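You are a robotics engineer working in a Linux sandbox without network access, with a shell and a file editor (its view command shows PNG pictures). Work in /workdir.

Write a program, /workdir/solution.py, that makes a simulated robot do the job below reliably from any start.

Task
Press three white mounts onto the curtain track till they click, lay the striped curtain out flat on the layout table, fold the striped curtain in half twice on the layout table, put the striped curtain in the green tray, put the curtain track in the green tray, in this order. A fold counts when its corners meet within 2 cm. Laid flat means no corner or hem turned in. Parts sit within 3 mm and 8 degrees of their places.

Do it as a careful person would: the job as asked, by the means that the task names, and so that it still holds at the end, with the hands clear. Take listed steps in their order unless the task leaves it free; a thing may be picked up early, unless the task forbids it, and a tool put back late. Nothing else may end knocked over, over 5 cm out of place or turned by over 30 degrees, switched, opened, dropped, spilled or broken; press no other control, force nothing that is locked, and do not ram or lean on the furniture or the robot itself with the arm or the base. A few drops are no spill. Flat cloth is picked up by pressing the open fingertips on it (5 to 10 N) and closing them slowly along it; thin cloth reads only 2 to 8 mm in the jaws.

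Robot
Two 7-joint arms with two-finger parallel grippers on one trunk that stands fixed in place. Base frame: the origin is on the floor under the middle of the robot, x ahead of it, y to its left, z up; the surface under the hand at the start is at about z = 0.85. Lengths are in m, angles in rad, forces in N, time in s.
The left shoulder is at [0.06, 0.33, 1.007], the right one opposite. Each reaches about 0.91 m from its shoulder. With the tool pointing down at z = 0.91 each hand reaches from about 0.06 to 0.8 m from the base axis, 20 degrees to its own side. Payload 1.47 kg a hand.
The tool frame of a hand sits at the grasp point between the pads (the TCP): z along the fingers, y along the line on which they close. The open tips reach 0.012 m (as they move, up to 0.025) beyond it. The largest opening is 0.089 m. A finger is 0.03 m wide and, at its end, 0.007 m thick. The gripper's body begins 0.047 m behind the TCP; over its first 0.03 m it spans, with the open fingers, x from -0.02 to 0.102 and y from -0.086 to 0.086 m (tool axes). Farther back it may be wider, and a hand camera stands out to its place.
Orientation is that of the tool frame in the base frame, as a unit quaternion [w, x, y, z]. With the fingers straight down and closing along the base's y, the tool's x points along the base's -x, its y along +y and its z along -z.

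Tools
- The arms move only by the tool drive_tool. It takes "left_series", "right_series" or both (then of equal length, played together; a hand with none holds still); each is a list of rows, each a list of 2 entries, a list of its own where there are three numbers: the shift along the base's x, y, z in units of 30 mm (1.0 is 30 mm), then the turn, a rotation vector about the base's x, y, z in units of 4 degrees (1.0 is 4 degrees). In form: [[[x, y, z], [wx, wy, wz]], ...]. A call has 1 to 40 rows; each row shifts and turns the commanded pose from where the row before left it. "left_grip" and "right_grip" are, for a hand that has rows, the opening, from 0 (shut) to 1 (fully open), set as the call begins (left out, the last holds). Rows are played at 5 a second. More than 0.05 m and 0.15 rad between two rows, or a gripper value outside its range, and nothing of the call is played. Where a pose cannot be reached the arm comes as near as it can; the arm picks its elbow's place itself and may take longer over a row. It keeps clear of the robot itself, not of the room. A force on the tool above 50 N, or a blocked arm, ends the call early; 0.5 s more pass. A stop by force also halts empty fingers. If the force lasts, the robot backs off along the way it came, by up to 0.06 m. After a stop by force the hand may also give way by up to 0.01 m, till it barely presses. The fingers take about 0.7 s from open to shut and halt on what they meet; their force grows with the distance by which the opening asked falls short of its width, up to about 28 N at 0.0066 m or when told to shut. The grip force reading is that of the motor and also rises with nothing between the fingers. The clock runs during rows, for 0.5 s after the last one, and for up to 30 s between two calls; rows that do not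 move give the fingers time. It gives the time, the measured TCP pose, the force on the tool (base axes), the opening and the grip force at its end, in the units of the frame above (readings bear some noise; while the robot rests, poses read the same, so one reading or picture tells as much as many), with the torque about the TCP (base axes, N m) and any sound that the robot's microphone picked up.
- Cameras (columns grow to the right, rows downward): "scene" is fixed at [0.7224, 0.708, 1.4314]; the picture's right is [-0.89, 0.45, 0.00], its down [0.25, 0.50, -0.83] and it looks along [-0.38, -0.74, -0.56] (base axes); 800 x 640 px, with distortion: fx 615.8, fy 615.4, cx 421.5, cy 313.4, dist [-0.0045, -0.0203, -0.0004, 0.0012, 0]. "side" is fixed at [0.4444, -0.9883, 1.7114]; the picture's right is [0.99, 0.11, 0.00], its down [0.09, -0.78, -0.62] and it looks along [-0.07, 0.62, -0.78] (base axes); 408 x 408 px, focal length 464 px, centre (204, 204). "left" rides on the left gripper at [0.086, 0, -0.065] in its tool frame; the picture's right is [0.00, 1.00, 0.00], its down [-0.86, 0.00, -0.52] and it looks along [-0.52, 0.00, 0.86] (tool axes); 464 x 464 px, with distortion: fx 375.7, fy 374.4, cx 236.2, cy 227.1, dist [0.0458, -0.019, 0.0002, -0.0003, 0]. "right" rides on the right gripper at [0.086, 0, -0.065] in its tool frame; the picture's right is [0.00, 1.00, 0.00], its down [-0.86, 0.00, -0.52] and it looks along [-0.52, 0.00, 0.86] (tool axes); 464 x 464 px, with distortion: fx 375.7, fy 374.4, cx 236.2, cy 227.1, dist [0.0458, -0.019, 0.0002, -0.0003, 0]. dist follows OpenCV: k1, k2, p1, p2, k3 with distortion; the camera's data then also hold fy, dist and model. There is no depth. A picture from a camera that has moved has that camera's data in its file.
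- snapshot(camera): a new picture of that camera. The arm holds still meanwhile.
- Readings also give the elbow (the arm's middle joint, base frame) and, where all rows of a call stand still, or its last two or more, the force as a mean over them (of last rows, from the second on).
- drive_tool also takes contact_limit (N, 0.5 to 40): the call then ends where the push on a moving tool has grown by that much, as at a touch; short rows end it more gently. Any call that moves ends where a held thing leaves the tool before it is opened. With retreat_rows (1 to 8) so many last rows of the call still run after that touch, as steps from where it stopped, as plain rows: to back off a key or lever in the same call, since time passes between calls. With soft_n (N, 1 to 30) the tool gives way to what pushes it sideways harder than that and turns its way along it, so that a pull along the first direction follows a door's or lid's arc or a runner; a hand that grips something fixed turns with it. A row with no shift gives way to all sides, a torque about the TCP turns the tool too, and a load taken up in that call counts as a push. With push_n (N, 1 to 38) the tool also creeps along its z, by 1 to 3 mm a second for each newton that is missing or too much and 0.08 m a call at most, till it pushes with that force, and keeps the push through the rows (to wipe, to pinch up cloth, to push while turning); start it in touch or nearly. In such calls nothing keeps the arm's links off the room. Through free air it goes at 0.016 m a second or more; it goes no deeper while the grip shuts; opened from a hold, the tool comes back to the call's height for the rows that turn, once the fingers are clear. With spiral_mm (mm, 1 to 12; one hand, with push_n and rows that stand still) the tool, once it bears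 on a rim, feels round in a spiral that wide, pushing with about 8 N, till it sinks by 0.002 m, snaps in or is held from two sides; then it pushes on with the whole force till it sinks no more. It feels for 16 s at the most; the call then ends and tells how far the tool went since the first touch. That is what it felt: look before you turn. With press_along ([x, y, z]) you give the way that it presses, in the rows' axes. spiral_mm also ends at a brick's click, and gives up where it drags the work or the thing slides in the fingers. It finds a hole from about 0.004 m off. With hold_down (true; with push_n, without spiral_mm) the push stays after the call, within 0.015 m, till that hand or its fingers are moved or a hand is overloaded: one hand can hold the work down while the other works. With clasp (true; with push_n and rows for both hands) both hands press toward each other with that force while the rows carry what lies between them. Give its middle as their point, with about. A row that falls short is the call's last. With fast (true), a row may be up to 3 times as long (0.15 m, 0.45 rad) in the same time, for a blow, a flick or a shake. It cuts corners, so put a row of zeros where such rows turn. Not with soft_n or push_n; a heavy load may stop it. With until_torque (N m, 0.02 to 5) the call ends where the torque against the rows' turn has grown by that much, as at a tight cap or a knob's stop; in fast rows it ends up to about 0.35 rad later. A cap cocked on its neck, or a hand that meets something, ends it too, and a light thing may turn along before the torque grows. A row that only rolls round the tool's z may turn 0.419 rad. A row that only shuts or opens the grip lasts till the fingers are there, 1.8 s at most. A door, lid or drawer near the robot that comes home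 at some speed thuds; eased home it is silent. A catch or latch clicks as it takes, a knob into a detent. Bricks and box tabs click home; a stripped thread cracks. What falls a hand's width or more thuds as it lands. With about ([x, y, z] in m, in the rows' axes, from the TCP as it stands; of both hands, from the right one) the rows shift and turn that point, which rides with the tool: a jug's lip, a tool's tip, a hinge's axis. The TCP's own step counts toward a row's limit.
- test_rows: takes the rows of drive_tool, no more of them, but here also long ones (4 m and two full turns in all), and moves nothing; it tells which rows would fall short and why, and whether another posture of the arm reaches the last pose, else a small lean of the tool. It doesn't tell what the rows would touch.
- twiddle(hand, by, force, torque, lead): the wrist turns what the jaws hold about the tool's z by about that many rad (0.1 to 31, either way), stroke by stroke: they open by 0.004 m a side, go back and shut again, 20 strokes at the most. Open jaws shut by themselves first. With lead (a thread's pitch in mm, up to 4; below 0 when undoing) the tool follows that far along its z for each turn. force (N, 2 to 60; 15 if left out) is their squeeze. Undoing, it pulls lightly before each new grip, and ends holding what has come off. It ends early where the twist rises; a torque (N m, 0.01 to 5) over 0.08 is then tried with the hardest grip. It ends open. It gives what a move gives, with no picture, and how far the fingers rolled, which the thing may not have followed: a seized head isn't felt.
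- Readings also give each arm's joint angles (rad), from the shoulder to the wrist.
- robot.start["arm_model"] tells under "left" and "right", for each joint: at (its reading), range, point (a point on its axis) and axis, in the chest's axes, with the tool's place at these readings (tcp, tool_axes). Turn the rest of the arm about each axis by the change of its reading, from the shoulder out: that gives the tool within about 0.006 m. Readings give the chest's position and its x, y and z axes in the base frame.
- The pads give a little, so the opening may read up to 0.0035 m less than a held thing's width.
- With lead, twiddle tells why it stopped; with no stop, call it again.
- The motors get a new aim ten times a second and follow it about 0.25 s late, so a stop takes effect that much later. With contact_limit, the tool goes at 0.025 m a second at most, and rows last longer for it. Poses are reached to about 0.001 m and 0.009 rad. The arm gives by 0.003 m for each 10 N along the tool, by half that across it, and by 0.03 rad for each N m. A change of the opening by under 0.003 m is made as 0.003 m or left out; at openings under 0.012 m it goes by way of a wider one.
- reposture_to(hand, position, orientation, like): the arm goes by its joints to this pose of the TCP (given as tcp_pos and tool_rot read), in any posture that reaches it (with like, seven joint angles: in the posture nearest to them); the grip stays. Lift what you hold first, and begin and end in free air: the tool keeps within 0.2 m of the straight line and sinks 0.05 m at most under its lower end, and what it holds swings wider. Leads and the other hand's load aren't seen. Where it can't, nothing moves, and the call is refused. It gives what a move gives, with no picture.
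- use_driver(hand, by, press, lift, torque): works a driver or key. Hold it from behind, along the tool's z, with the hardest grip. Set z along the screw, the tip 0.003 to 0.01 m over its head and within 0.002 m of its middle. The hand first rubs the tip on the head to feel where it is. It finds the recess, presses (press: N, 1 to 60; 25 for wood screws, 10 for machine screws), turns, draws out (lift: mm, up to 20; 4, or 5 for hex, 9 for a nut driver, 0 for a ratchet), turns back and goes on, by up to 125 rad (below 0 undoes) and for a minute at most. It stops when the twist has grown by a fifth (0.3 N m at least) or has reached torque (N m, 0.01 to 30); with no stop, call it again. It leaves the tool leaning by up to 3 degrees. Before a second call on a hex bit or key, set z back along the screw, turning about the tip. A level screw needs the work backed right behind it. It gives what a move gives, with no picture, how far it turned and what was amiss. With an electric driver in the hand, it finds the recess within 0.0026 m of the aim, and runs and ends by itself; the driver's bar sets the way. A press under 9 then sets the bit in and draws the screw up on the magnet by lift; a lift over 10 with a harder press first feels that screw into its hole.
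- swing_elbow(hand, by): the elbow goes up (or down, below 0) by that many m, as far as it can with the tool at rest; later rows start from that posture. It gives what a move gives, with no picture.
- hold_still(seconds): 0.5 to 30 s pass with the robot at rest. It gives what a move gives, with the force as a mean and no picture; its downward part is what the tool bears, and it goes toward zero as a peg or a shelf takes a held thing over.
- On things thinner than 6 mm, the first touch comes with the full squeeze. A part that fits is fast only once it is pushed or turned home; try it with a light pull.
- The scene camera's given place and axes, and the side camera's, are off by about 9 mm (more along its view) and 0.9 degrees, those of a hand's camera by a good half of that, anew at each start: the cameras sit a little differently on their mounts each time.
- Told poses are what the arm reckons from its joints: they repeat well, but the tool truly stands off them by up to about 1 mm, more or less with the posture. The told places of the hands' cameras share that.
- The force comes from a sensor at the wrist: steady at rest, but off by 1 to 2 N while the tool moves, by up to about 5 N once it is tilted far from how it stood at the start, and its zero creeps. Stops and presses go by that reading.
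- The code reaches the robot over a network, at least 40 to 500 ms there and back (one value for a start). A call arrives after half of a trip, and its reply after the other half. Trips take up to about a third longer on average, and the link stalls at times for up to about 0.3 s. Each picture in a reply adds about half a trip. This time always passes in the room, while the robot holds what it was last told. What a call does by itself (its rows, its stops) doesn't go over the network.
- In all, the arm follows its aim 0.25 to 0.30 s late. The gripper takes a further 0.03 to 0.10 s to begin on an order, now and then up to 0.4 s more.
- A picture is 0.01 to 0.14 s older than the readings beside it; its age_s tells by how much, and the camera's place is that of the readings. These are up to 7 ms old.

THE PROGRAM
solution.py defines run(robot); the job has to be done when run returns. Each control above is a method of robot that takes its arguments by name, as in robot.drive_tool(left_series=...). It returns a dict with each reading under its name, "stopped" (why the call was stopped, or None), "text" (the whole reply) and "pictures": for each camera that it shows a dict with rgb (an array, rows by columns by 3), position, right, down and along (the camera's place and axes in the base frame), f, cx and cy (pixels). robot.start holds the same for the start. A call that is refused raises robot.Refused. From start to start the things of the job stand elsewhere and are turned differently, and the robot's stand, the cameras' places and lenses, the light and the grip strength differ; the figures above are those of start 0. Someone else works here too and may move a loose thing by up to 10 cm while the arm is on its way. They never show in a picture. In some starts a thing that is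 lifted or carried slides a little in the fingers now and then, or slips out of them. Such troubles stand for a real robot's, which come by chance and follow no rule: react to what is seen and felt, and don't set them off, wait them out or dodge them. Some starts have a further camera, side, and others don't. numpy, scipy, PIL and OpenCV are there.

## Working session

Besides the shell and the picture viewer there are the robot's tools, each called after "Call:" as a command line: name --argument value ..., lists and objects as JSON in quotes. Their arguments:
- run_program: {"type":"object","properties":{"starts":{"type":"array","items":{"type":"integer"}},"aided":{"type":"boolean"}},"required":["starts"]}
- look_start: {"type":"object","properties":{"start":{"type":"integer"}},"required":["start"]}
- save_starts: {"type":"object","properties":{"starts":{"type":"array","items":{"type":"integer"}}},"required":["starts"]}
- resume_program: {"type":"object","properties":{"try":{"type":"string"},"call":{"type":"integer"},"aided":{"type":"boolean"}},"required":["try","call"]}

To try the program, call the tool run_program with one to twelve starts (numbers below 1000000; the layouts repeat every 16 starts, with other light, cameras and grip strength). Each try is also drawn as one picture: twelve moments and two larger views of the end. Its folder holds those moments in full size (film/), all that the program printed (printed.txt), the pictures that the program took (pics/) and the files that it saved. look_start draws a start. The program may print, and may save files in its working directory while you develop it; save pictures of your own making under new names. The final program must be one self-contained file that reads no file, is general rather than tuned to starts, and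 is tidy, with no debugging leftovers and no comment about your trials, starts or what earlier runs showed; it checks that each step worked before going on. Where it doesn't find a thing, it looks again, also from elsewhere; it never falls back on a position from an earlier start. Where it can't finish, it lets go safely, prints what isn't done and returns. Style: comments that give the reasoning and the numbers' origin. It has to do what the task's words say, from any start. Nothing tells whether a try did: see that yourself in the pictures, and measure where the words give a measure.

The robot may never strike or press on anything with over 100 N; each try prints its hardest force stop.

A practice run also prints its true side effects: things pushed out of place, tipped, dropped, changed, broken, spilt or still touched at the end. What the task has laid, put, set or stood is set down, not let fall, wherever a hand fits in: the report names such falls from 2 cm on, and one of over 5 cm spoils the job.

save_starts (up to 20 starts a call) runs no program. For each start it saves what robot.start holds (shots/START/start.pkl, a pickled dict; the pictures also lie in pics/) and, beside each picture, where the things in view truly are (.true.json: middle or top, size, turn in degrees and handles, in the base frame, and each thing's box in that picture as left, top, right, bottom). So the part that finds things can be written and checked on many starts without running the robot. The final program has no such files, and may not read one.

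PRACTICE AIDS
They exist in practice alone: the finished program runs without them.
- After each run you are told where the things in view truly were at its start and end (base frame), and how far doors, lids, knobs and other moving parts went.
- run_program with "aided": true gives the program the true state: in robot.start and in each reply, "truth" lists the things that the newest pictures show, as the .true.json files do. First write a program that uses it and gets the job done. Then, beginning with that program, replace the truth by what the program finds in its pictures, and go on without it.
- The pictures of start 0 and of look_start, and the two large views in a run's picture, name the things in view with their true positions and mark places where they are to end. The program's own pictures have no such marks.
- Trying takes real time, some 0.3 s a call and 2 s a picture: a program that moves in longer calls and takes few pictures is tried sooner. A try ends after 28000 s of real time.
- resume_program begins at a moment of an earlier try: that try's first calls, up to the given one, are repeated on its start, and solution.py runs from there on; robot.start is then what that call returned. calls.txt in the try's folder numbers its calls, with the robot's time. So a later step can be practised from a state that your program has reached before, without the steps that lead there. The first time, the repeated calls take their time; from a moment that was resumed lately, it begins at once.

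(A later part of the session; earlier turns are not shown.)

```bash
cd /workdir; cat prog/70_curtain.py
```

```text
# ---------------------------------------------------------------------------------- the curtain

PINCH_Z = TABLE + 0.029     # the fingertips are just above flat cloth
STEER, TOW, SQUARE, SHIFT, DRAW, TOW_HEIGHT = True, 0.024, 0.3, 0.0, 0.085, 0.115
BETA, HALF, SPAN, RISE, TWIST = 0.1, 0.137, 0.025, 0.01, 0


@dataclass
class Pinch:
    """Where the jaws end up. The inner finger stays put while the outer one comes in from the
    side `outward` and gathers an arch of cloth; with no such side both fingers move."""
    pose: Pose
    outward: np.ndarray = (0.0, 0.0)
    opening: float = 0.04
    # For a pinch at one end of an edge:
    along: np.ndarray = None        # the direction in which that edge leaves its corner
    inward: np.ndarray = None       # and that of the other edge
    corner: np.ndarray = None
    bite: tuple = (0.0007, 0.02)    # what the shut jaws should read

    @staticmethod
    def across(corner, k, deep):
        """Across a corner, for its edge k: from the bare table, or deep with both fingers on the cloth."""
        along, inward = corner.edges[k], corner.edges[1 - k]
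        outward = -(along + inward) / norm(along + inward)
        return Pinch(Pose(at_height(corner.xy - (0.058 if deep else 0.034) * outward, PINCH_Z), heading(normal(outward))),
                     outward, 0.04, along, inward, corner.xy)

    @staticmethod
    def astride(end, along, aside, opening, side=0, twist=0.0):
        """Astride a line that is to become a crease, that far from its end. If only one finger is
        to move, `side` is 1 for that on the left of `along` and -1 for the other."""
        end, yaw = end - side * opening / 2 * normal(along), heading(along) + twist
        return Pinch(Pose(at_height(end + aside * along, PINCH_Z), yaw), side * normal(unit(yaw)),
                     opening, along, normal(along), end)

    def inset(self):
        """How far the jaws are from the corner: along the edge, and into the cloth."""
        return np.linalg.solve(np.array([self.along, self.inward]).T, self.pose.p[:2] - self.corner)

    def slant(self):
        """The angle between the jaws and the edge."""
        return math.asin(min(abs(self.outward @ self.along), 1))

    def opened(self, gap):
        return self.pose.shifted(np.multiply(self.outward, gap / 2))


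@dataclass
class Edge:
    """An edge of the curtain as two hands carry it."""
    middle: np.ndarray      # between the two TCPs
    direction: float        # from the right hand to the left
    gap: float
    trail: float            # 1: the cloth lies to the left of that direction, -1: right, 0: hangs

    def moved(self, ahead, height, trail):
        """Shifted to the right of its direction, which as a rule is away from the robot, with the
        fingertips that high."""
        return replace(self, trail=trail, middle=at_height(
            self.middle[:2] - ahead * normal(unit(self.direction)), TABLE + TIP + height))


@dataclass
class Hold:
    """A way for the two hands to take an edge by its corners."""
    pinches: dict
    turns: dict         # half turns by which each hand differs from having its camera outside
    length: float       # of the edge
    drop: float         # of the cloth, from that edge to the opposite one
    cost: float

    def insets(self):
        return np.array([self.pinches[hand].inset() for hand in HANDS])

    def free(self):
        """The length of cloth that hangs from the jaws."""
        return self.drop - self.insets()[:, 1].mean()

    def gap(self):
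        return norm(self.pinches['left'].pose.p - self.pinches['right'].pose.p)

    def pose(self, hand, edge):
        """The jaws are parallel to cloth that hangs, and turn back to their slant as it trails."""
        side, pinch, across = SIDE[hand], self.pinches[hand], unit(edge.direction)
        deeper, swing = pinch.inset()[1] - self.insets()[:, 1].mean(), edge.trail * PI / 2
        offset = at_height(side * edge.gap / 2 * across + deeper * math.sin(swing) * normal(across), -deeper * math.cos(swing))
        return within_reach(hand, Pose(edge.middle + offset, edge.direction + PI * (side > 0)
                                       + side * edge.trail * pinch.slant() + PI * self.turns[hand]))

    def through(self, *edges):
        return {hand: [self.pose(hand, edge) for edge in edges] for hand in HANDS}


def collide(left, right):
    """Whether two upright hands would touch, each taken as discs round wrist, camera and links."""
    discs = [[(pose.p[:2] + along * unit(pose.yaw) + aside * normal(unit(pose.yaw)), radius)
              for along, aside, radius in ((0, 0, 0.058), (-0.075, 0, 0.033), (0, 0.05, 0.03), (0, -0.05, 0.03))]
             for pose in (left, right)]
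    return any(norm(a - b) < ra + rb for (a, ra), (b, rb) in product(*discs))


def holds(pinches, length, drop, cost=0.0):
    """The ways in which both arms can take these two pinches and then hold them side by side."""
    for pair in (dict(zip(HANDS, pinches)), dict(zip(HANDS, pinches[::-1]))):
        turn = wrap(PI / 2 - heading(pair['left'].corner - pair['right'].corner))
        taken, turns = {}, {}
        for hand, pinch in pair.items():
            # The edge has to end up running straight across to the other hand.
            hanging = Pose([0.3, 0.14 * SIDE[hand], 0.9], PI / 2 + PI * (hand == 'left'))
            change = wrap(2 * (heading(pinch.along) - pinch.pose.yaw)) / 2 + turn \
                + wrap(-SIDE[hand] * PI / 2 - heading(pinch.along) - turn)
            for extra in (PI, 0):
                start = legal(hand, replace(pinch.pose, yaw=pinch.pose.yaw + extra))
                count = round((start.yaw + change - hanging.yaw) / PI)
                end = replace(hanging, yaw=hanging.yaw + PI * count)
                if feasible(hand, start, replace(pinch, pose=start).opened(pinch.opening), end) \
                        and abs(legal(hand, end).yaw - end.yaw) < 1 and (hand not in turns or count % 2 == 0):
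                    taken[hand], turns[hand] = replace(pinch, pose=start), count
        if len(turns) == 2 and abs(turn) < 1.9 and not collide(*(pinch.pose for pinch in taken.values())):
            yield Hold(taken, turns, length, drop, cost + 0.2 * abs(turn))


class CurtainWork:
    """Laying out, folding and stowing the striped curtain."""

    def __init__(self, arms, table):
        self.arms, self.table = arms, table
        self.near = table.plan.xy[table.to_curtain == 0].mean(0)
        self.handled = False

    def look(self):
        """The curtain from above, with the hands clear of it."""
        for attempt in range(4):
            hand = 'left' if self.near[1] > -0.12 else 'right'
            self.arms.travel({hand: overhead((np.clip(self.near[0] - 0.08, 0.32, 0.46), self.near[1]), 1.33)})
            pictures = [self.arms.look(hand)]
            if not self.handled:    # the surveys do not always reach the table's edge
                self.table.edge = min(self.table.edge, Table(pictures).edge)
            cloth = Cloth(pictures, self.near, self.table)
            if not cloth.found:
                cloth = Cloth(self.arms.survey(attempt), (0.5, 0), self.table)
            if cloth.found:
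                self.near = cloth.centre
                if cloth.whole or attempt:
                    return cloth
        raise GiveUp('the curtain is nowhere to be seen')

    # -- handling cloth

    def holding(self, hands):
        return all(0.0007 < self.arms.width(hand) < 0.02 for hand in hands)

    def work_jaws(self, pinches, shares, force):
        """Open or shut the jaws in steps, pressing on the table, with the inner fingers at rest."""
        for share in shares:
            gaps = {hand: share * pinch.opening for hand, pinch in pinches.items()}
            self.arms.move({hand: pinch.opened(gaps[hand]).z(self.arms.pose(hand).p[2]) for hand, pinch in pinches.items()},
                           gaps, push_n=force)

    def nip(self, pinches, force):
        """Gather an arch, but only so far that no layer is drawn in under the fingers, and
        take it by its crest."""
        for share in (0.67, 0.33, 0):
            gaps = {hand: SPAN + share * (pinch.opening - SPAN) for hand, pinch in pinches.items()}
            self.arms.stay(pinches, gaps, push_n=force)
        self.arms.move({hand: self.arms.pose(hand).up(RISE) for hand in pinches})
        self.arms.stay(pinches, 0)

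    def pinch(self, pinches, forces=(7, 10, 10), crest=False):
        """Take the cloth. A hand that gets none tries again, wider and with the next force,
        while the other holds on, for every pinch leaves a crease."""
        arms, todo = self.arms, pinches
        for hand, pinch in pinches.items():
            pinch.pose = legal(hand, pinch.pose)
        for attempt, force in enumerate(forces):
            opening = {hand: pinches[hand].opening if hand in pinches else OPEN for hand in HANDS}
            poses = {hand: pinch.opened(pinch.opening) for hand, pinch in todo.items()}
            if attempt:
                arms.move({hand: pose.up(0.03) for hand, pose in poses.items()}, opening, rest=1)
            elif not arms.travel({hand: pose.z(0.945) for hand, pose in poses.items()}, opening):
                return False
            arms.move(poses, step=0.03)
            arms.stay(todo, rest=2, push_n=force)
            if crest:
                self.nip(todo, force)
            else:
                self.work_jaws(todo, (0.75, 0.5, 0.25, 0), force)
            arms.move({hand: arms.pose(hand).up(0.008) for hand in todo}, rest=2)
            todo = {hand: pinch for hand, pinch in todo.items() if not pinch.bite[0] < arms.width(hand) < pinch.bite[1]}
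            if not todo:
                self.handled = True
                return True
            if attempt + 1 == len(forces):
                break
            if self.holding(todo):
                self.unpinch(todo, force)
            arms.move({hand: arms.pose(hand).up(0.03) for hand in todo})
            for pinch in todo.values():
                pinch.pose, pinch.opening = pinch.opened(-0.008), pinch.opening + 0.008
        self.unpinch(pinches, force)
        arms.rise()
        return False

    def unpinch(self, pinches, force=6.5):
        """Press on the cloth, and let the opening fingers stroke the arches flat."""
        self.arms.move({hand: pinch.opened(0) for hand, pinch in pinches.items()})
        self.arms.stay(pinches, rest=2, push_n=force)
        self.work_jaws(pinches, (0.33, 0.67, 1), force)

    def release(self, hands):
        """Open wide, so that the arch in the jaws can spread, and lift the hands away."""
        self.arms.stay(hands, 0.06)
        self.arms.rise()

    def spread(self, hold, edge):
        """Undo the pinches of an edge that has been drawn out."""
        pinches = {}
        for hand in HANDS:
            pose = hold.pose(hand, edge).z(PINCH_Z)
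            closing = normal(unit(pose.yaw))
            pinches[hand] = Pinch(pose, -closing * np.sign(edge.trail * normal(unit(edge.direction)) @ closing),
                                  hold.pinches[hand].opening / 2 + 0.04)
        self.unpinch(pinches)
        self.arms.rise()

    def lead(self, paths, **options):
        """Move the held cloth; if it slips from a hand, lower it and let go."""
        self.arms.move(paths, step=0.03, **options)
        if self.holding(paths):
            return True
        self.arms.move({hand: self.arms.pose(hand).at([0.5, self.arms.pose(hand).p[1], PINCH_Z + 0.02]) for hand in paths})
        self.release(paths)
        return False

    def hang(self, hold, y, gap):
        """Lift the held cloth till it hangs free, just beyond the table's near edge."""
        top = Edge(np.array([self.table.edge, y, 0]), PI / 2, gap, 0).moved(-0.045, hold.free() + 0.03, 0)
        if hold.free() < 0.25:
            paths = {hand: [self.arms.pose(hand).z(top.middle[2])] for hand in HANDS}
        else:   # the arms get that high only near the robot
            paths = {hand: [self.arms.pose(hand).z(0.95), hold.pose(hand, top.moved(0.11, hold.free() - 0.03, 0))]
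                     for hand in HANDS}
        self.near = np.array([self.table.edge + 0.2, y])
        return top if self.lead({hand: paths[hand] + [hold.pose(hand, top)] for hand in HANDS}, rest=2) else None

    def comb(self, hold, top, path):
        """Let the cloth's end down past the table's edge and draw it along the path. Set down on
        the top, a hem that curls the wrong way would turn under; the edge combs it out."""
        return self.lead(hold.through(top, top.moved(0, hold.free() - 0.04, 0))) and self.lead(hold.through(*path))

    # -- laying out

    def drag(self, cloth):
        """Draw the heap out by the right end of its tape, which frees the two left corners. The
        corners that trail come to lie 0.17 m nearer and 0.13 m farther than the hand."""
        spots = [xy for xy in cloth.tape_ends() + [cloth.centre] if xy[0] > self.table.edge + 0.03
                 and reach_room('left', Pose(at_height(xy, 0.945), 0)) > 0.008]
        goal = max(grid([self.table.edge + 0.21], np.arange(-0.24, -0.165, 0.01)),
                   key=lambda xy: min(self.table.room(xy[None]), 0.06) - 0.1 * xy[1]
                   + min(reach_room('left', Pose(at_height(xy, CLEAR), 0)), 0.01))
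        start = spots[0] if spots else max(cloth.outline, key=lambda xy: xy[0]) - (0.03, 0)
        if self.pinch({'left': Pinch(Pose(at_height(start, PINCH_Z), PI / 2), opening=0.035)}):
            here = self.arms.pose('left')
            if self.lead({'left': [here.z(0.905), here.at(at_height(goal, 0.905))]}):
                self.release(['left'])

    def swivel(self, cloth):
        """Give the curtain's middle half a turn under the open fingertips. Its corners follow by a
        quarter turn and stay flat, so the near edge comes to the left, where it can be taken."""
        arms, goal = self.arms, np.array([self.table.edge + 0.19, 0.04])
        hand = 'left' if cloth.centre[1] > 0 else 'right'
        yaw = azimuth(hand, goal) + SIDE[hand] * PI
        start = Pose(at_height(cloth.centre, TABLE + 0.018), yaw + PI / 2)     # open tips reach 13 mm
        arms.travel({hand: start.z(CLEAR)})
        arms.move({hand: start})
        arms.stay([hand], rest=2, push_n=5)
        arms.move({hand: Pose(at_height(goal, arms.pose(hand).p[2]), yaw - PI / 2)}, push_n=5)
        arms.rise()
        self.near = goal

    def pull_aside(self, track):
        """Move the heap by 8 cm, to where there is most room."""
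        cloth = self.look()
        shift = max(ring(0, 0.08), key=lambda shift: min(self.table.room(cloth.outline + shift),
                                                         track.distance(cloth.outline + shift).min()))
        if self.pinch({'left': Pinch(Pose(at_height(cloth.centre, PINCH_Z), PI))}):
            lifted = self.arms.pose('left').z(CLEAR)
            if self.lead({'left': [lifted, lifted.shifted(shift).z(0.92)]}):
                self.release(['left'])

    def lay_holds(self, cloth):
        """Ways to lift the curtain by an edge; a straight, short edge is the best."""
        for a, b, doubt in cloth.edges():
            short = a.taped != b.taped
            length, drop = (CLOTH_SHORT, CLOTH_LONG) if short else (CLOTH_LONG, CLOTH_SHORT)
            pinches = [Pinch.across(a, 0, short or not a.clear), Pinch.across(b, 1, not (short and b.clear))]
            if norm(b.xy - a.xy) < length + 0.025 \
                    and self.table.room(np.array([pinch.opened(0.08).p[:2] for pinch in pinches])) > 0.01:
                for hold in holds(pinches, length, drop, doubt + (not short)):
                    if hold.pinches['right'].corner is a.xy:    # else the corners would be turned in
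                        yield hold

    def lay(self, hold):
        """Draw the curtain over the table's edge and out, so that it trails flat behind."""
        arms, full = self.arms, hold.length - hold.insets()[:, 0].sum()
        top = self.pinch(hold.pinches) and self.hang(hold, 0, max(min(hold.gap(), full) - 0.012, 0.215))
        if not top:
            return False
        arms.move(hold.through(replace(top, gap=full + 0.02)), contact_limit=3)
        top.gap = (arms.pose('left').p - arms.pose('right').p)[1] - 0.004
        end = top.moved(0.1 + hold.free(), 0.02, 1)     # the corners hang 19 mm out of the jaws
        via = end.moved(-0.24, 0.07, 0.5)
        via.middle[1], end.middle[1] = -BETA * 0.24, -BETA * 0.48
        if not self.comb(hold, top, [via, end]):
            return False
        self.spread(hold, end)
        return True

    def smooth(self, cloth):
        """Stroke the near edge taut."""
        arms, box = self.arms, cloth.quadrangle()[0]
        left, right = sorted(sorted(box, key=lambda xy: xy[0])[:2], key=lambda xy: -xy[1])
        along = (left - right) / norm(left - right)
        shear = along @ (box.mean(0) - (left + right) / 2) / (CLOTH_LONG / 2)
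        starts = {hand: Pose(at_height(xy - 0.03 * SIDE[hand] * along - 0.025 * normal(along), PINCH_Z), heading(normal(along)))
                  for hand, xy in zip(HANDS, (left, right))}
        arms.travel({hand: pose.z(0.945) for hand, pose in starts.items()}, 0)
        arms.move({hand: legal(hand, pose) for hand, pose in starts.items()}, step=0.03)
        arms.stay(HANDS, rest=2, push_n=6)
        arms.move({hand: arms.pose(hand).shifted((np.clip(1.2 * shear, -0.04, 0.04) + 0.009 * SIDE[hand]) * along) for hand in HANDS}, step=0.005, rest=2, push_n=6)
        arms.rise()

    def lay_flat(self):
        """The curtain lying flat, where it can be folded."""
        lays, dragged = 0, False        # lays in a row; whether the last step was a drag
        for attempt in range(14):
            cloth = self.look()
            if cloth.flaw() < 0.016 + 0.001 * attempt and self.fold_holds(cloth, 0):
                return cloth
            hold = min(self.lay_holds(cloth), key=lambda hold: hold.cost, default=None)
            # A corner that is turned in stays so if it is pinched, and only those that trail are
            # combed out. So if laying leaves a far corner in doubt, the near ones are taken next.
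            if lays > 1 or lays and (hold is None or hold.cost > 0.8) or dragged and hold is None:
                self.swivel(cloth)
                lays, dragged = 0, False
            elif self.handled and hold:
                lays, dragged = lays + (1 if self.lay(hold) else 2), False
            else:
                self.drag(cloth)
                dragged = self.handled
        raise GiveUp('it does not lie flat')

    # -- folding

    @staticmethod
    def fold_holds(cloth, folds):
        """Ways to take the curtain by the line that halves its long sides."""
        box = cloth.quadrangle()[0]
        a, b, c, d = np.roll(box, int(norm(box[1] - box[0]) < norm(box[2] - box[1])), 0)
        long, short = (b - a + c - d) / 2, (c + d - a - b) / 2
        middle, along = box.mean(0), normal(long) / norm(long)
        if folds == 0:      # a pucker near one end would mislead the outline, but not the stripes
            right, left = (cloth.between_stripes(middle + way * 0.36 * short, long / norm(long)) for way in (-1, 1))
            stripes = heading(left - right)
            along = unit(stripes + SQUARE * wrap(heading(along) - stripes))
            middle = (left + right) / 2 + SHIFT * normal(along) * np.sign(along[1])
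        length = abs(short @ along)
        # With a camera between them the hands have to be 0.175 apart.
        aside = min((length - 0.172) / 2, 0.018)
        if folds == 0:
            pinches = [Pinch.astride(middle - way * length / 2 * along, way * along, aside, 0.037) for way in (1, -1)]
        else:
            near, far = sorted(((a, b), (d, c)), key=lambda edge: sum(edge)[0])
            along = (sum(far) - sum(near)) / norm(sum(far) - sum(near))
            pinches = [Pinch.astride(sum(edge) / 2, way * along, aside, np.clip(norm(edge[0] - edge[1]) - 2 * HALF, SPAN + 0.01, 0.07), 0, twist)
                       for edge, way, twist in ((near, 1, TWIST), (far, -1, 0))]
            pinches[0].bite, pinches[1].bite = (0.0024, 0.006), (0.0007, 0.006)
        return [hold for hold in holds(pinches, length, norm(long) / 2 - 0.02) if hold.turns['left'] == 0 or not folds]

    def fold(self, hold, y, turn):
        """Lift the curtain by its middle, so that the halves hang side by side, and draw it out
        flat again. No finger comes near the corners, so they lie as they hung. On the way it is
        steered to the right by `turn`."""
        arms, free = self.arms, hold.free()
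        top = self.pinch(hold.pinches, (7,), free < 0.16) and self.hang(hold, y, hold.gap())
        if not top:
            return
        path = [top.moved(0.05, free - 0.04, 0)]
        if free > 0.16:
            path.append(path[0].moved(free + 0.07, 0.014, 0))
        else:
            for height in np.maximum(np.linspace(free - 0.055, free - 0.13, 6), DRAW):
                ahead = replace(path[-1], direction=path[-1].direction - turn / 12).moved(0.047 if turn else 0.027, height, 0)
                path.append(replace(ahead, direction=ahead.direction - turn / 12))
            path.append(path[-1].moved(0.8 * (DRAW - 0.014), 0.014, 0))
        if self.comb(hold, top, path):
            arms.stay(HANDS, 0.025)
            arms.rise()
            self.near = path[-1].moved(-free / 2, 0, 0).middle[:2]

    def well_folded(self, cloth, folds):
        return cloth.flaw(folds) < 0.05

    def fold_twice(self):
        """Lay the curtain out and fold it, all over again if a fold goes wrong; returns the packet."""
        for _ in range(3):
            self.smooth(self.lay_flat())
            cloth = self.look()
            for folds, (y, turn) in enumerate(((0, 0), (0.12, PI / 2) if STEER else (0.04, 0))):
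                for _ in range(5):      # a pinch that takes nothing leaves it as it was
                    ways = self.fold_holds(cloth, folds)
                    if ways:
                        self.fold(min(ways, key=lambda hold: hold.cost), y, turn)
                    cloth = self.look()
                    if cloth.flaw(folds) > 0.04:
                        break
                if not self.well_folded(cloth, folds + 1):
                    break
            else:
                return cloth
        raise GiveUp('its corners do not meet')

    # -- stowing

    def tray(self):
        for attempt in range(3):
            pictures = look_at_tray(self.arms) + (self.arms.survey(attempt) if attempt else [])
            tray = find_tray(pictures, (0.46, -0.48))
            if tray:
                return tray
        raise GiveUp('the tray is nowhere to be seen')

    def tow(self, cloth, tray):
        """Draw the packet by the middle of its second crease over the rim and into the tray.
        It stays low and under tension all the way; if it hung, its layers would part."""
        box = cloth.quadrangle()[0]
        sides = [(box[k - 1], box[k]) for k in range(4) if norm(box[k] - box[k - 1]) > norm(box[k - 1] - box[k - 2])]
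        a, b = max(sides, key=lambda side: sum(side) @ (1, -1))
        inward = normal(b - a) / norm(b - a)
        if not self.pinch({'right': Pinch(Pose(at_height((a + b) / 2 + TOW * inward, PINCH_Z), heading(a - b)), -inward, TOW + 0.016, bite=(0.0007, 0.006))}):
            return
        start = self.arms.pose('right')
        way = 0.4 * norm(start.p[:2] - tray.across(0.14))
        # A Bezier curve that sets out square to the crease and comes in square to the tray's side.
        knots = np.array([start.p[:2], start.p[:2] - way * inward, tray.across(0.14 + way), tray.across(0.14)])
        points = [np.array([(1 - t) ** 3, 3 * t * (1 - t) ** 2, 3 * t * t * (1 - t), t ** 3]) @ knots
                  for t in np.linspace(0, 1, 12)[1:]] + [tray.across(v) for v in np.linspace(0.11, -0.04, 6)]
        path, tail = [], start.p[:2] + 0.1 * inward
        for xy in points:
            # The packet follows like a trailer, and the jaws turn with it.
            tail = xy + 0.1 * (tail - xy) / norm(tail - xy)
            height = min(0.01 + 1.3 * norm(xy - start.p[:2]), TOW_HEIGHT)
            path.append(Pose(at_height(xy, TABLE + TIP + height), start.yaw + wrap(heading(tail - xy) - heading(inward))))
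        if self.lead({'right': path[:6]}) and self.lead({'right': path[6:]}) \
                and self.lead({'right': path[-1].at(at_height(tray.across(-0.09), TABLE + TIP + 0.02))}):
            self.release(['right'])
        self.near = self.arms.pose('right').p[:2] + (0, 0.08)

    def stow(self, cloth):
        """Bring the packet into the tray."""
        for _ in range(3):
            self.tow(cloth, self.tray())
            cloth = self.look()
            if self.tray().holds(cloth.outline):
                return
        raise GiveUp('it is not wholly in the tray')
```

```bash
cd /workdir; cat prog/40_cloth.py prog/50_arms.py prog/80_run.py
```

```text
# ---------------------------------------------------------------------------------- seeing the curtain

FOLDED_SIZE = ([0.407, 0.326], [0.33, 0.205], [0.207, 0.168])     # outlines after 0, 1 and 2 folds


def orange(plan):
    """Body and hem of the striped curtain. Glare takes the hem's (red, yellow) down to
    (0.2, -0.07); the red swatch reads (0.6, -0.17)."""
    return plan.opened((plan.red > 0.16) & (plan.yellow > 0.4 * plan.red - 0.22), 0.003)


def line_through(points):
    middle = points.mean(0)
    direction = np.linalg.svd(points - middle, full_matrices=False)[2][0]
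    return middle, direction * np.sign(direction @ (points[-1] - points[0]) + 1e-12)


def crossing(a, b):
    """Where two lines (point, direction) meet."""
    return a[0] + a[1] * ((b[0] - a[0]) @ normal(b[1])) / (a[1] @ normal(b[1]) + 1e-12)


@dataclass
class Corner:
    """A corner of the curtain, with the directions in which its two edges leave it."""
    xy: np.ndarray
    edges: list
    number: int             # of its point on the outline
    taped: bool
    clear: bool             # square, with hem or tape on both edges; else it may be turned in


class Cloth:
    """The striped curtain from above: orange with cream stripes, a white tape along one edge
    and a dark hem along the other three. An edge that shows neither is a fold."""

    def __init__(self, pictures, near, table):
        self.plan = plan = Plan(pictures, TABLE + 0.002, 0.001, near, (0.42, 0.5))
        # Closing by 20 mm bridges the cream stripes, by 45 mm the tape as well.
        core = largest(plan.closed(orange(plan), 0.02))
        self.found = core.sum() * plan.cell ** 2 > 0.004
        if not self.found:
            return
        close_by = plan.distance(core) < 0.035
        coloured = orange(plan) & close_by
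        white = (plan.pale > 0.5) & (plan.grey > 0) & (plan.light > -0.6) & close_by \
            & (plan.closed(coloured, 0.045) | ~table.marked(plan.xy))
        self.tape = plan.opened(plan.closed(white, 0.003), 0.014)   # too wide for a stripe
        # From body to hem the hue, (G - B) / (R - B), drops by 0.09 and the light by 0.3.
        red, blue = np.exp(plan.red + 0.17), np.exp(-plan.yellow - 0.27)
        self.shade = ((1 - blue) / np.maximum(red - blue, 1e-3) / 0.09 + plan.light / 0.3) / 2
        self.coloured = coloured
        # A 3 mm strip of the body shows outside the tape, whose corners the opening has rounded.
        fringe = (plan.distance(self.tape) < 0.006) & (white | (plan.red > 0.08))
        body = largest(plan.closed(core | coloured | self.tape | fringe, 0.016))
        # Tape that lies on paint leaves a notch.
        body |= plan.closed(body, 0.09) & (plan.distance((plan.pale > 0.5) & table.marked(plan.xy)) < 0.006)
        border = max(cv2.findContours(body.astype(np.uint8), cv2.RETR_EXTERNAL,
                                      cv2.CHAIN_APPROX_NONE)[0], key=len)
        self.body = cv2.fillPoly(np.zeros(body.shape, np.uint8), [border], 1) > 0
        self.tape &= self.body
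        self.centre = plan.xy[self.body].mean(0)
        self.whole = plan.distance(~plan.seen)[self.body].min() > 0.003
        # The outline in steps of 1 mm, running anticlockwise.
        points = plan.place(border[:, 0, ::-1])
        if cv2.contourArea(points.astype(np.float32), oriented=True) < 0:
            points = points[::-1]
        run = np.cumsum(norm(points - np.roll(points, 1, 0)))
        self.outline = np.stack([np.interp(np.arange(0, run[-1], 0.001), run, c) for c in points.T], -1)
        # Where the tape lies on paint, white on white, the outline is a guess.
        self.sure = plan.sample(plan.distance(plan.opened((plan.pale > 0.5) & table.marked(plan.xy) & ~self.body, 0.008)),
                                self.outline) > 0.006
        self.sure |= plan.sample(plan.distance(plan.opened(coloured, 0.008)), self.outline) < 0.003

    def stretch(self, start, first, last):
        """Outline points from `first` to `last` mm on from the point numbered `start`."""
        return self.outline[(start + np.linspace(first, last, abs(last - first) + 1).astype(int))
                            % len(self.outline)]

    def trim(self, start, way, inward):
        """'tape' or 'hem' if the outline shows that from this point on, else None. The hem is
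        14 to 21 mm wide and the tape runs from 3 to 28 mm inside the edge."""
        def band(image, first, last, depths):
            return self.plan.sample(image, self.stretch(start, first * way, last * way)
                                    + np.array(depths)[:, None, None] * inward)

        if band(self.tape, 10, 48, [0.013]).mean() > 0.7:
            return 'tape'
        hem, body = (32, 48, [0.005, 0.007, 0.009]), (32, 62, np.arange(0.025, 0.045, 0.002))
        plain = band(self.coloured, *body) > 0.9        # between the stripes
        if band(self.coloured, *hem).mean() > 0.7 and plain.mean() > 0.15 \
                and np.median(band(self.shade, *body)[plain]) - np.median(band(self.shade, *hem)) > 0.55:
            return 'hem'
        return None

    def corners(self):
        """The sharp bends of the outline that are, or may be, corners of the curtain."""
        ahead, behind = (np.roll(self.outline, n, 0) - self.outline for n in (-30, 30))
        angle = np.arctan2(ahead[:, 0] * behind[:, 1] - ahead[:, 1] * behind[:, 0],
                           (ahead * behind).sum(1)) % (2 * PI)
        sharpest = np.min([np.roll(angle, n) for n in range(-20, 21)], 0)
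        to_tape = self.plan.distance(self.tape)
        for i in np.flatnonzero((angle == sharpest) & (angle < 2.3)):
            lines = [line_through(self.stretch(i, 5 * way, 36 * way)) for way in (1, -1)]
            xy, edges = crossing(*lines), [line[1] for line in lines]
            trims = [self.trim(i, 1, normal(edges[0])), self.trim(i, -1, -normal(edges[1]))]
            clear = norm(xy - self.outline[i]) < 0.012 and abs(edges[0] @ edges[1]) < 0.45 \
                and None not in trims and 'hem' in trims
            if not clear:
                middle = heading(ahead[i]) + angle[i] / 2
                xy, edges = self.outline[i], [unit(middle - PI / 4), unit(middle + PI / 4)]
            yield Corner(xy, edges, i, self.plan.sample(to_tape, xy) < 0.03, clear)

    def edges(self):
        """Pairs of corners with a real edge between them, and how much that is in doubt."""
        for a, b in permutations(list(self.corners()), 2):
            gap, run = norm(b.xy - a.xy), (b.number - a.number) % len(self.outline)
            if 0.14 < gap and run < 1300 * gap + 20:
                trims = [self.trim(a.number + n, 1, normal(line_through(self.stretch(a.number + n, 20, 60))[1]))
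                         for n in range(-20, run - 60, 20)]
                bent = 2 - (a.edges[0] - b.edges[1]) @ (b.xy - a.xy) / gap
                folded = trims.count(None) / len(trims)
                if bent < 1:
                    yield a, b, bent + folded + (2 - a.clear - b.clear) * (1.5 if folded < 0.5 else 4)

    def tape_ends(self):
        """Points on the visible tape 15 mm from its two ends, the right one first."""
        points = self.plan.xy[self.tape]
        if len(points) < 200:
            return []
        middle, direction = line_through(points)
        along = (points - middle) @ direction * np.sign(direction[1] + 1e-9)
        ends = [points[abs(along - limit) < 0.03] for limit in (along.min(), along.max())]
        return [end[norm(end - np.median(end, axis=0)).argmin()] for end in ends]

    def quadrangle(self):
        """The corners, anticlockwise, of four straight sides fitted to the outline, and the
        outline's largest distance from those sides."""
        outline = self.outline[self.sure]
        box = cv2.boxPoints(cv2.minAreaRect(outline.astype(np.float32))).astype(float)
        box = box[np.argsort([heading(c - box.mean(0)) for c in box])]
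        for _ in range(2):
            sides = [(a, (b - a) / norm(b - a)) for a, b in zip(box, np.roll(box, -1, 0))]
            off = np.array([abs((outline - a) @ normal(d)) for a, d in sides])
            own = [outline[off.argmin(0) == k] for k in range(4)]
            if min(map(len, own)) < 20:
                return box, np.inf
            lines = [line_through(points) for points in own]
            box = np.array([crossing(lines[k - 1], lines[k]) for k in range(4)])
        return box, off.min(0).max()

    def flaw(self, folds=0):
        """How far, in m, the outline is from that of the curtain lying flat, folded that often.
        A corner that is turned in by 2 cm leaves the outline 1 cm inside the straight sides."""
        box, ragged = self.quadrangle()
        sides = norm(np.roll(box, -1, 0) - box)
        size = np.roll(FOLDED_SIZE[folds] * 2, int(sides[1] + sides[3] > sides[0] + sides[2]))
        skew = abs(norm(box[0] - box[2]) - norm(box[1] - box[3])) / 2
        return max(abs(sides - size).max(), skew, 1.5 * ragged) if self.whole else np.inf

    def between_stripes(self, xy, long):
        """The point nearest to xy, in the direction `long`, that is midway between two stripes."""
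        along = np.arange(-1.5, 1.5, 0.02) * STRIPE_PITCH
        cream = self.plan.sample(self.plan.blurred(self.plan.pale, 0.003), xy + along[:, None] * long)
        return xy + np.angle(-cream @ np.exp(2j * PI * along / STRIPE_PITCH)) / (2 * PI) * STRIPE_PITCH * long

    def spread(self):
        """The share of the curtain's area that its outline covers."""
        return self.body.sum() * self.plan.cell ** 2 / (CLOTH_LONG * CLOTH_SHORT)


class Table:
    """What lies on the table that is no part of the job, from a view of all of it."""

    def __init__(self, pictures):
        self.plan = plan = Plan(pictures, TABLE, 0.002, (0.5, 0), (0.42, 0.8))
        curtain = plan.distance(largest(plan.closed(orange(plan), 0.02)))
        other = plan.seen & ~plan.wood & (curtain > 0.035)
        # The paint spots are flat and at most 5 cm across, so they are in nobody's way.
        things = plan.opened(other & (plan.grey < 0.1), 0.012) | plan.opened(other, 0.06)
        self.marks = plan.distance(plan.seen & (plan.pale > 0.4) & (curtain > 0.035)) < 0.004
        self.clearance = plan.distance(things)
        self.to_curtain = curtain
        wood = plan.xy[plan.opened(plan.wood, 0.02) & (abs(plan.xy[..., 1]) < 0.3)]
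        self.edge = np.percentile(wood[:, 0], 0.5)      # x of the table's near edge

    def marked(self, xy):
        return self.plan.sample(self.marks, xy) > 0.5

    def room(self, xy):
        """The least distance of these points from other things and from the table's edge."""
        return min(self.plan.sample(self.clearance, xy).min(), np.min(xy[..., 0]) - self.edge)


# ---------------------------------------------------------------------------------- moving

PARK = {hand: Pose([0.33, 0.45 * SIDE[hand], 1.1], PI) for hand in HANDS}
CLEAR = 0.965       # TCP height at which the fingertips pass over the heaped curtain (7 cm high)


def overhead(xy, z):
    """The pose whose camera, set at 0.54 rad to the fingers, looks straight down on xy."""
    return Pose([xy[0] - 0.04, xy[1], z], PI, (0.54, 0))


def drawn_in(hand, pose, spare=0.007):
    """The pose brought nearer the shoulder if it is at the end of the reach. With less than
    4 mm to spare the elbow may pass through straight, and the arm then stalls."""
    return pose.shifted(min(reach_room(hand, pose) - spare, 0) * unit(azimuth(hand, pose.p)))


class Arms:
    """The robot, moved by poses instead of rows, with calibrated pictures."""

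    def __init__(self, robot):
        self.robot, self.readings = robot, robot.start
        self.errors = {hand: np.zeros(6) for hand in HANDS}
        self.clicks = 0         # mounts heard to snap on, less those heard to pop off

    def call(self, control, **arguments):
        """Work a control; returns why it was stopped, or None."""
        reply = getattr(self.robot, control)(**arguments)
        for line in reply['text'].splitlines():
            if 'heard:' in line:
                self.clicks += line.count('snap') - line.count('pop')
        self.readings = {**self.readings, **reply}
        return reply['stopped']

    def pose(self, hand):
        p = self.readings[f'{hand}_tcp_pos']
        axes = Rotation.from_quat(np.roll(self.readings[f'{hand}_tool_rot'], -1)).as_matrix()
        slant = max(norm(axes[:2, 2]), 1e-9)
        lean = axes[:2, 2] / slant * math.atan2(slant, -axes[2, 2])
        yaw = -heading((Pose(p, 0, lean).axes().T @ axes)[:, 0])
        # The last joint tells in which turn the yaw lies.
        rough = azimuth(hand, p) + SIDE[hand] * (self.readings[f'{hand}_joint angles'][6] + PI)
        return Pose(p, rough + wrap(yaw - rough), lean)

    def width(self, hand):
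        return self.readings[f'{hand}_grip_width']

    def force(self, hand):
        return np.array(self.readings[f'{hand}_contact_force'])

    def holds(self, hand, least, most):
        return least < self.width(hand) < most and self.readings[f'{hand}_grip_force'] > 12

    def look(self, hand):
        self.call('snapshot', camera=hand)
        return Picture(self.readings['pictures'][hand], self.pose(hand), self.width(hand),
                       self.errors[hand])

    def move(self, paths, opening=None, step=0.04, turn=0.13, rest=0, **options):
        """Lead one or both hands through their poses, in rows of at most `step` and `turn`,
        and add `rest` rows that stand still. Returns why it was stopped, or None."""
        legs = {hand: [self.pose(hand)] + [drawn_in(hand, pose) for pose in (path if isinstance(path, list) else [path])]
                for hand, path in paths.items()}
        rows = {hand: [] for hand in paths}
        for stage in zip(*(zip(poses, poses[1:]) for poses in legs.values())):
            count = math.ceil(max(max(norm(b.p - a.p) / step, 1e-6,
                                      math.hypot(b.yaw - a.yaw, norm(b.lean - a.lean)) / turn)
                                  for a, b in stage))
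            for hand, (a, b) in zip(legs, stage):
                poses = [a.toward(b, i / count) for i in range(count + 1)]
                for old, new in zip(poses, poses[1:]):
                    spin = Rotation.from_matrix(new.axes() @ old.axes().T).as_rotvec(degrees=True)
                    rows[hand].append([((new.p - old.p) / 0.03).tolist(), (spin / 4).tolist()])
        for hand in rows:
            rows[hand] += [[[0, 0, 0], [0, 0, 0]]] * rest
            if opening is not None:
                options[f'{hand}_grip'] = (opening[hand] if isinstance(opening, dict) else opening) / OPEN
        for first in range(0, len(rows[hand]), 40):
            series = {f'{hand}_series': rows[hand][first:first + 40] for hand in rows}
            stopped = self.call('drive_tool', **series, **options)
            if stopped:
                return stopped
        return None

    def stay(self, hands, opening=None, rest=1, **options):
        """Work the jaws or press without moving."""
        return self.move({hand: [] for hand in hands}, opening, rest=rest, **options)

    def arrived(self, goals, within):
        return all(norm(self.pose(hand).p - goal.p) < within
                   and abs(wrap(self.pose(hand).yaw - goal.yaw)) < 0.1 for hand, goal in goals.items())

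    def settle(self, goals, within):
        """Move to the goals and take out what the arms fall short by."""
        for _ in range(3):
            if self.arrived(goals, within):
                break
            self.move(goals, rest=1)
        return self.arrived(goals, within)

    def rise(self, z=CLEAR):
        low = {hand: self.pose(hand).z(z) for hand in HANDS if self.pose(hand).p[2] < z - 0.005}
        if low:
            self.move(low)

    def travel(self, goals, opening=OPEN):
        """Take empty hands up, across and down to their goals; a hand without one makes room."""
        ends = {hand: drawn_in(hand, legal(hand, goals.get(hand, PARK[hand]))) for hand in HANDS}
        self.rise()
        paths = {}
        for hand, end in ends.items():
            end = end.z(max(end.p[2], CLEAR))
            paths[hand] = [drawn_in(hand, self.pose(hand).toward(end, t), 0.04) for t in (0.2, 0.6)] + [end]
        self.move(paths, opening, step=0.07, turn=0.28, rest=1, fast=True)
        for hand in HANDS:
            self.unwind(hand, ends[hand])
        return self.settle({hand: ends[hand] for hand in goals}, 0.004)

    def unwind(self, hand, pose):
        """Bring the elbow back above the line from shoulder to wrist. Left to itself it drifts
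        round the shoulder, till it hangs low over the table or the first joint is at its limit."""
        joints = self.readings[f'{hand}_joint angles']
        stalled = joints[3] < 0.45
        if abs(joints[2]) < 1.1 and not stalled:
            return
        # On the way the tool may sink by 0.05 m.
        here, pose = self.pose(hand), drawn_in(hand, pose.z(max(pose.p[2], CLEAR + 0.04)), 0.03)
        if here.p[2] < CLEAR + 0.035 and not stalled:
            self.move({hand: here.z(pose.p[2])})
        turn = azimuth(hand, pose.p)
        try:
            self.call('reposture_to', hand=hand, position=pose.p.tolist(),
                      orientation=np.roll(Rotation.from_matrix(pose.axes()).as_quat(), 1).tolist(),
                      like=[-SIDE[hand] * turn, 0, 0, 1.8, 0, 1.2, SIDE[hand] * (pose.yaw - turn) - PI])
        except self.robot.Refused:
            self.call('swing_elbow', hand=hand, by=0.15)

    def withdraw(self):
        """Set down whatever a hand still holds, and take both hands out of the way."""
        for hand in HANDS:
            if self.holds(hand, 0.0007, OPEN):
                self.move({hand: self.pose(hand).z(TABLE + TIP)}, contact_limit=4)
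                self.stay([hand], self.width(hand) + 0.02)
        self.travel({})

    def calibrate(self):
        """Look at the bare middle of the table from several sides and heights."""
        shots = [(hand, self.look(hand)) for hand in HANDS]
        for view in (lambda side: Pose([0.5, 0.16 * side, 0.99], 0.0),
                     lambda side: Pose([0.52, 0.16 * side, 0.99], PI),
                     lambda side: overhead((0.52, 0.2 * side), 1.25)):
            self.travel({hand: view(SIDE[hand]) for hand in HANDS})
            shots += [(hand, self.look(hand)) for hand in HANDS]
        self.errors = camera_errors(shots)

    def survey(self, attempt=0):
        """Three pictures that cover the table; each attempt takes them from other places."""
        x, y = [(0.5, 0.0), (0.58, 0.06), (0.44, -0.06)][attempt % 3]
        left, middle, right = (overhead((x, y + aside), 1.26) for aside in (0.32, 0, -0.32))
        self.travel({'left': left, 'right': middle})
        pictures = [self.look(hand) for hand in HANDS]
        self.travel({'left': left, 'right': right})
        return pictures + [self.look('right')]


# ---------------------------------------------------------------------------------- the job

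def steps(arms):
    """Do the job, yielding after each of STEPS."""
    arms.calibrate()
    track = TrackWork(arms)
    track.fit_mounts()
    yield
    curtain = CurtainWork(arms, track.park_track())
    packet = curtain.fold_twice()
    yield
    curtain.stow(packet)
    yield
    track.into_tray(curtain.tray())
    yield


STEPS = ('pressing the mounts on', 'laying out and folding the curtain',
         'putting the curtain in the tray', 'putting the track in the tray')


def run(robot):
    arms, done = Arms(robot), 0
    try:
        for _ in steps(arms):
            done += 1
        print('Done.')
    except (GiveUp, robot.Refused) as trouble:
        print(f'Not done: {STEPS[done]} ({trouble})', *STEPS[done + 1:], sep='; ')
    arms.withdraw()
```

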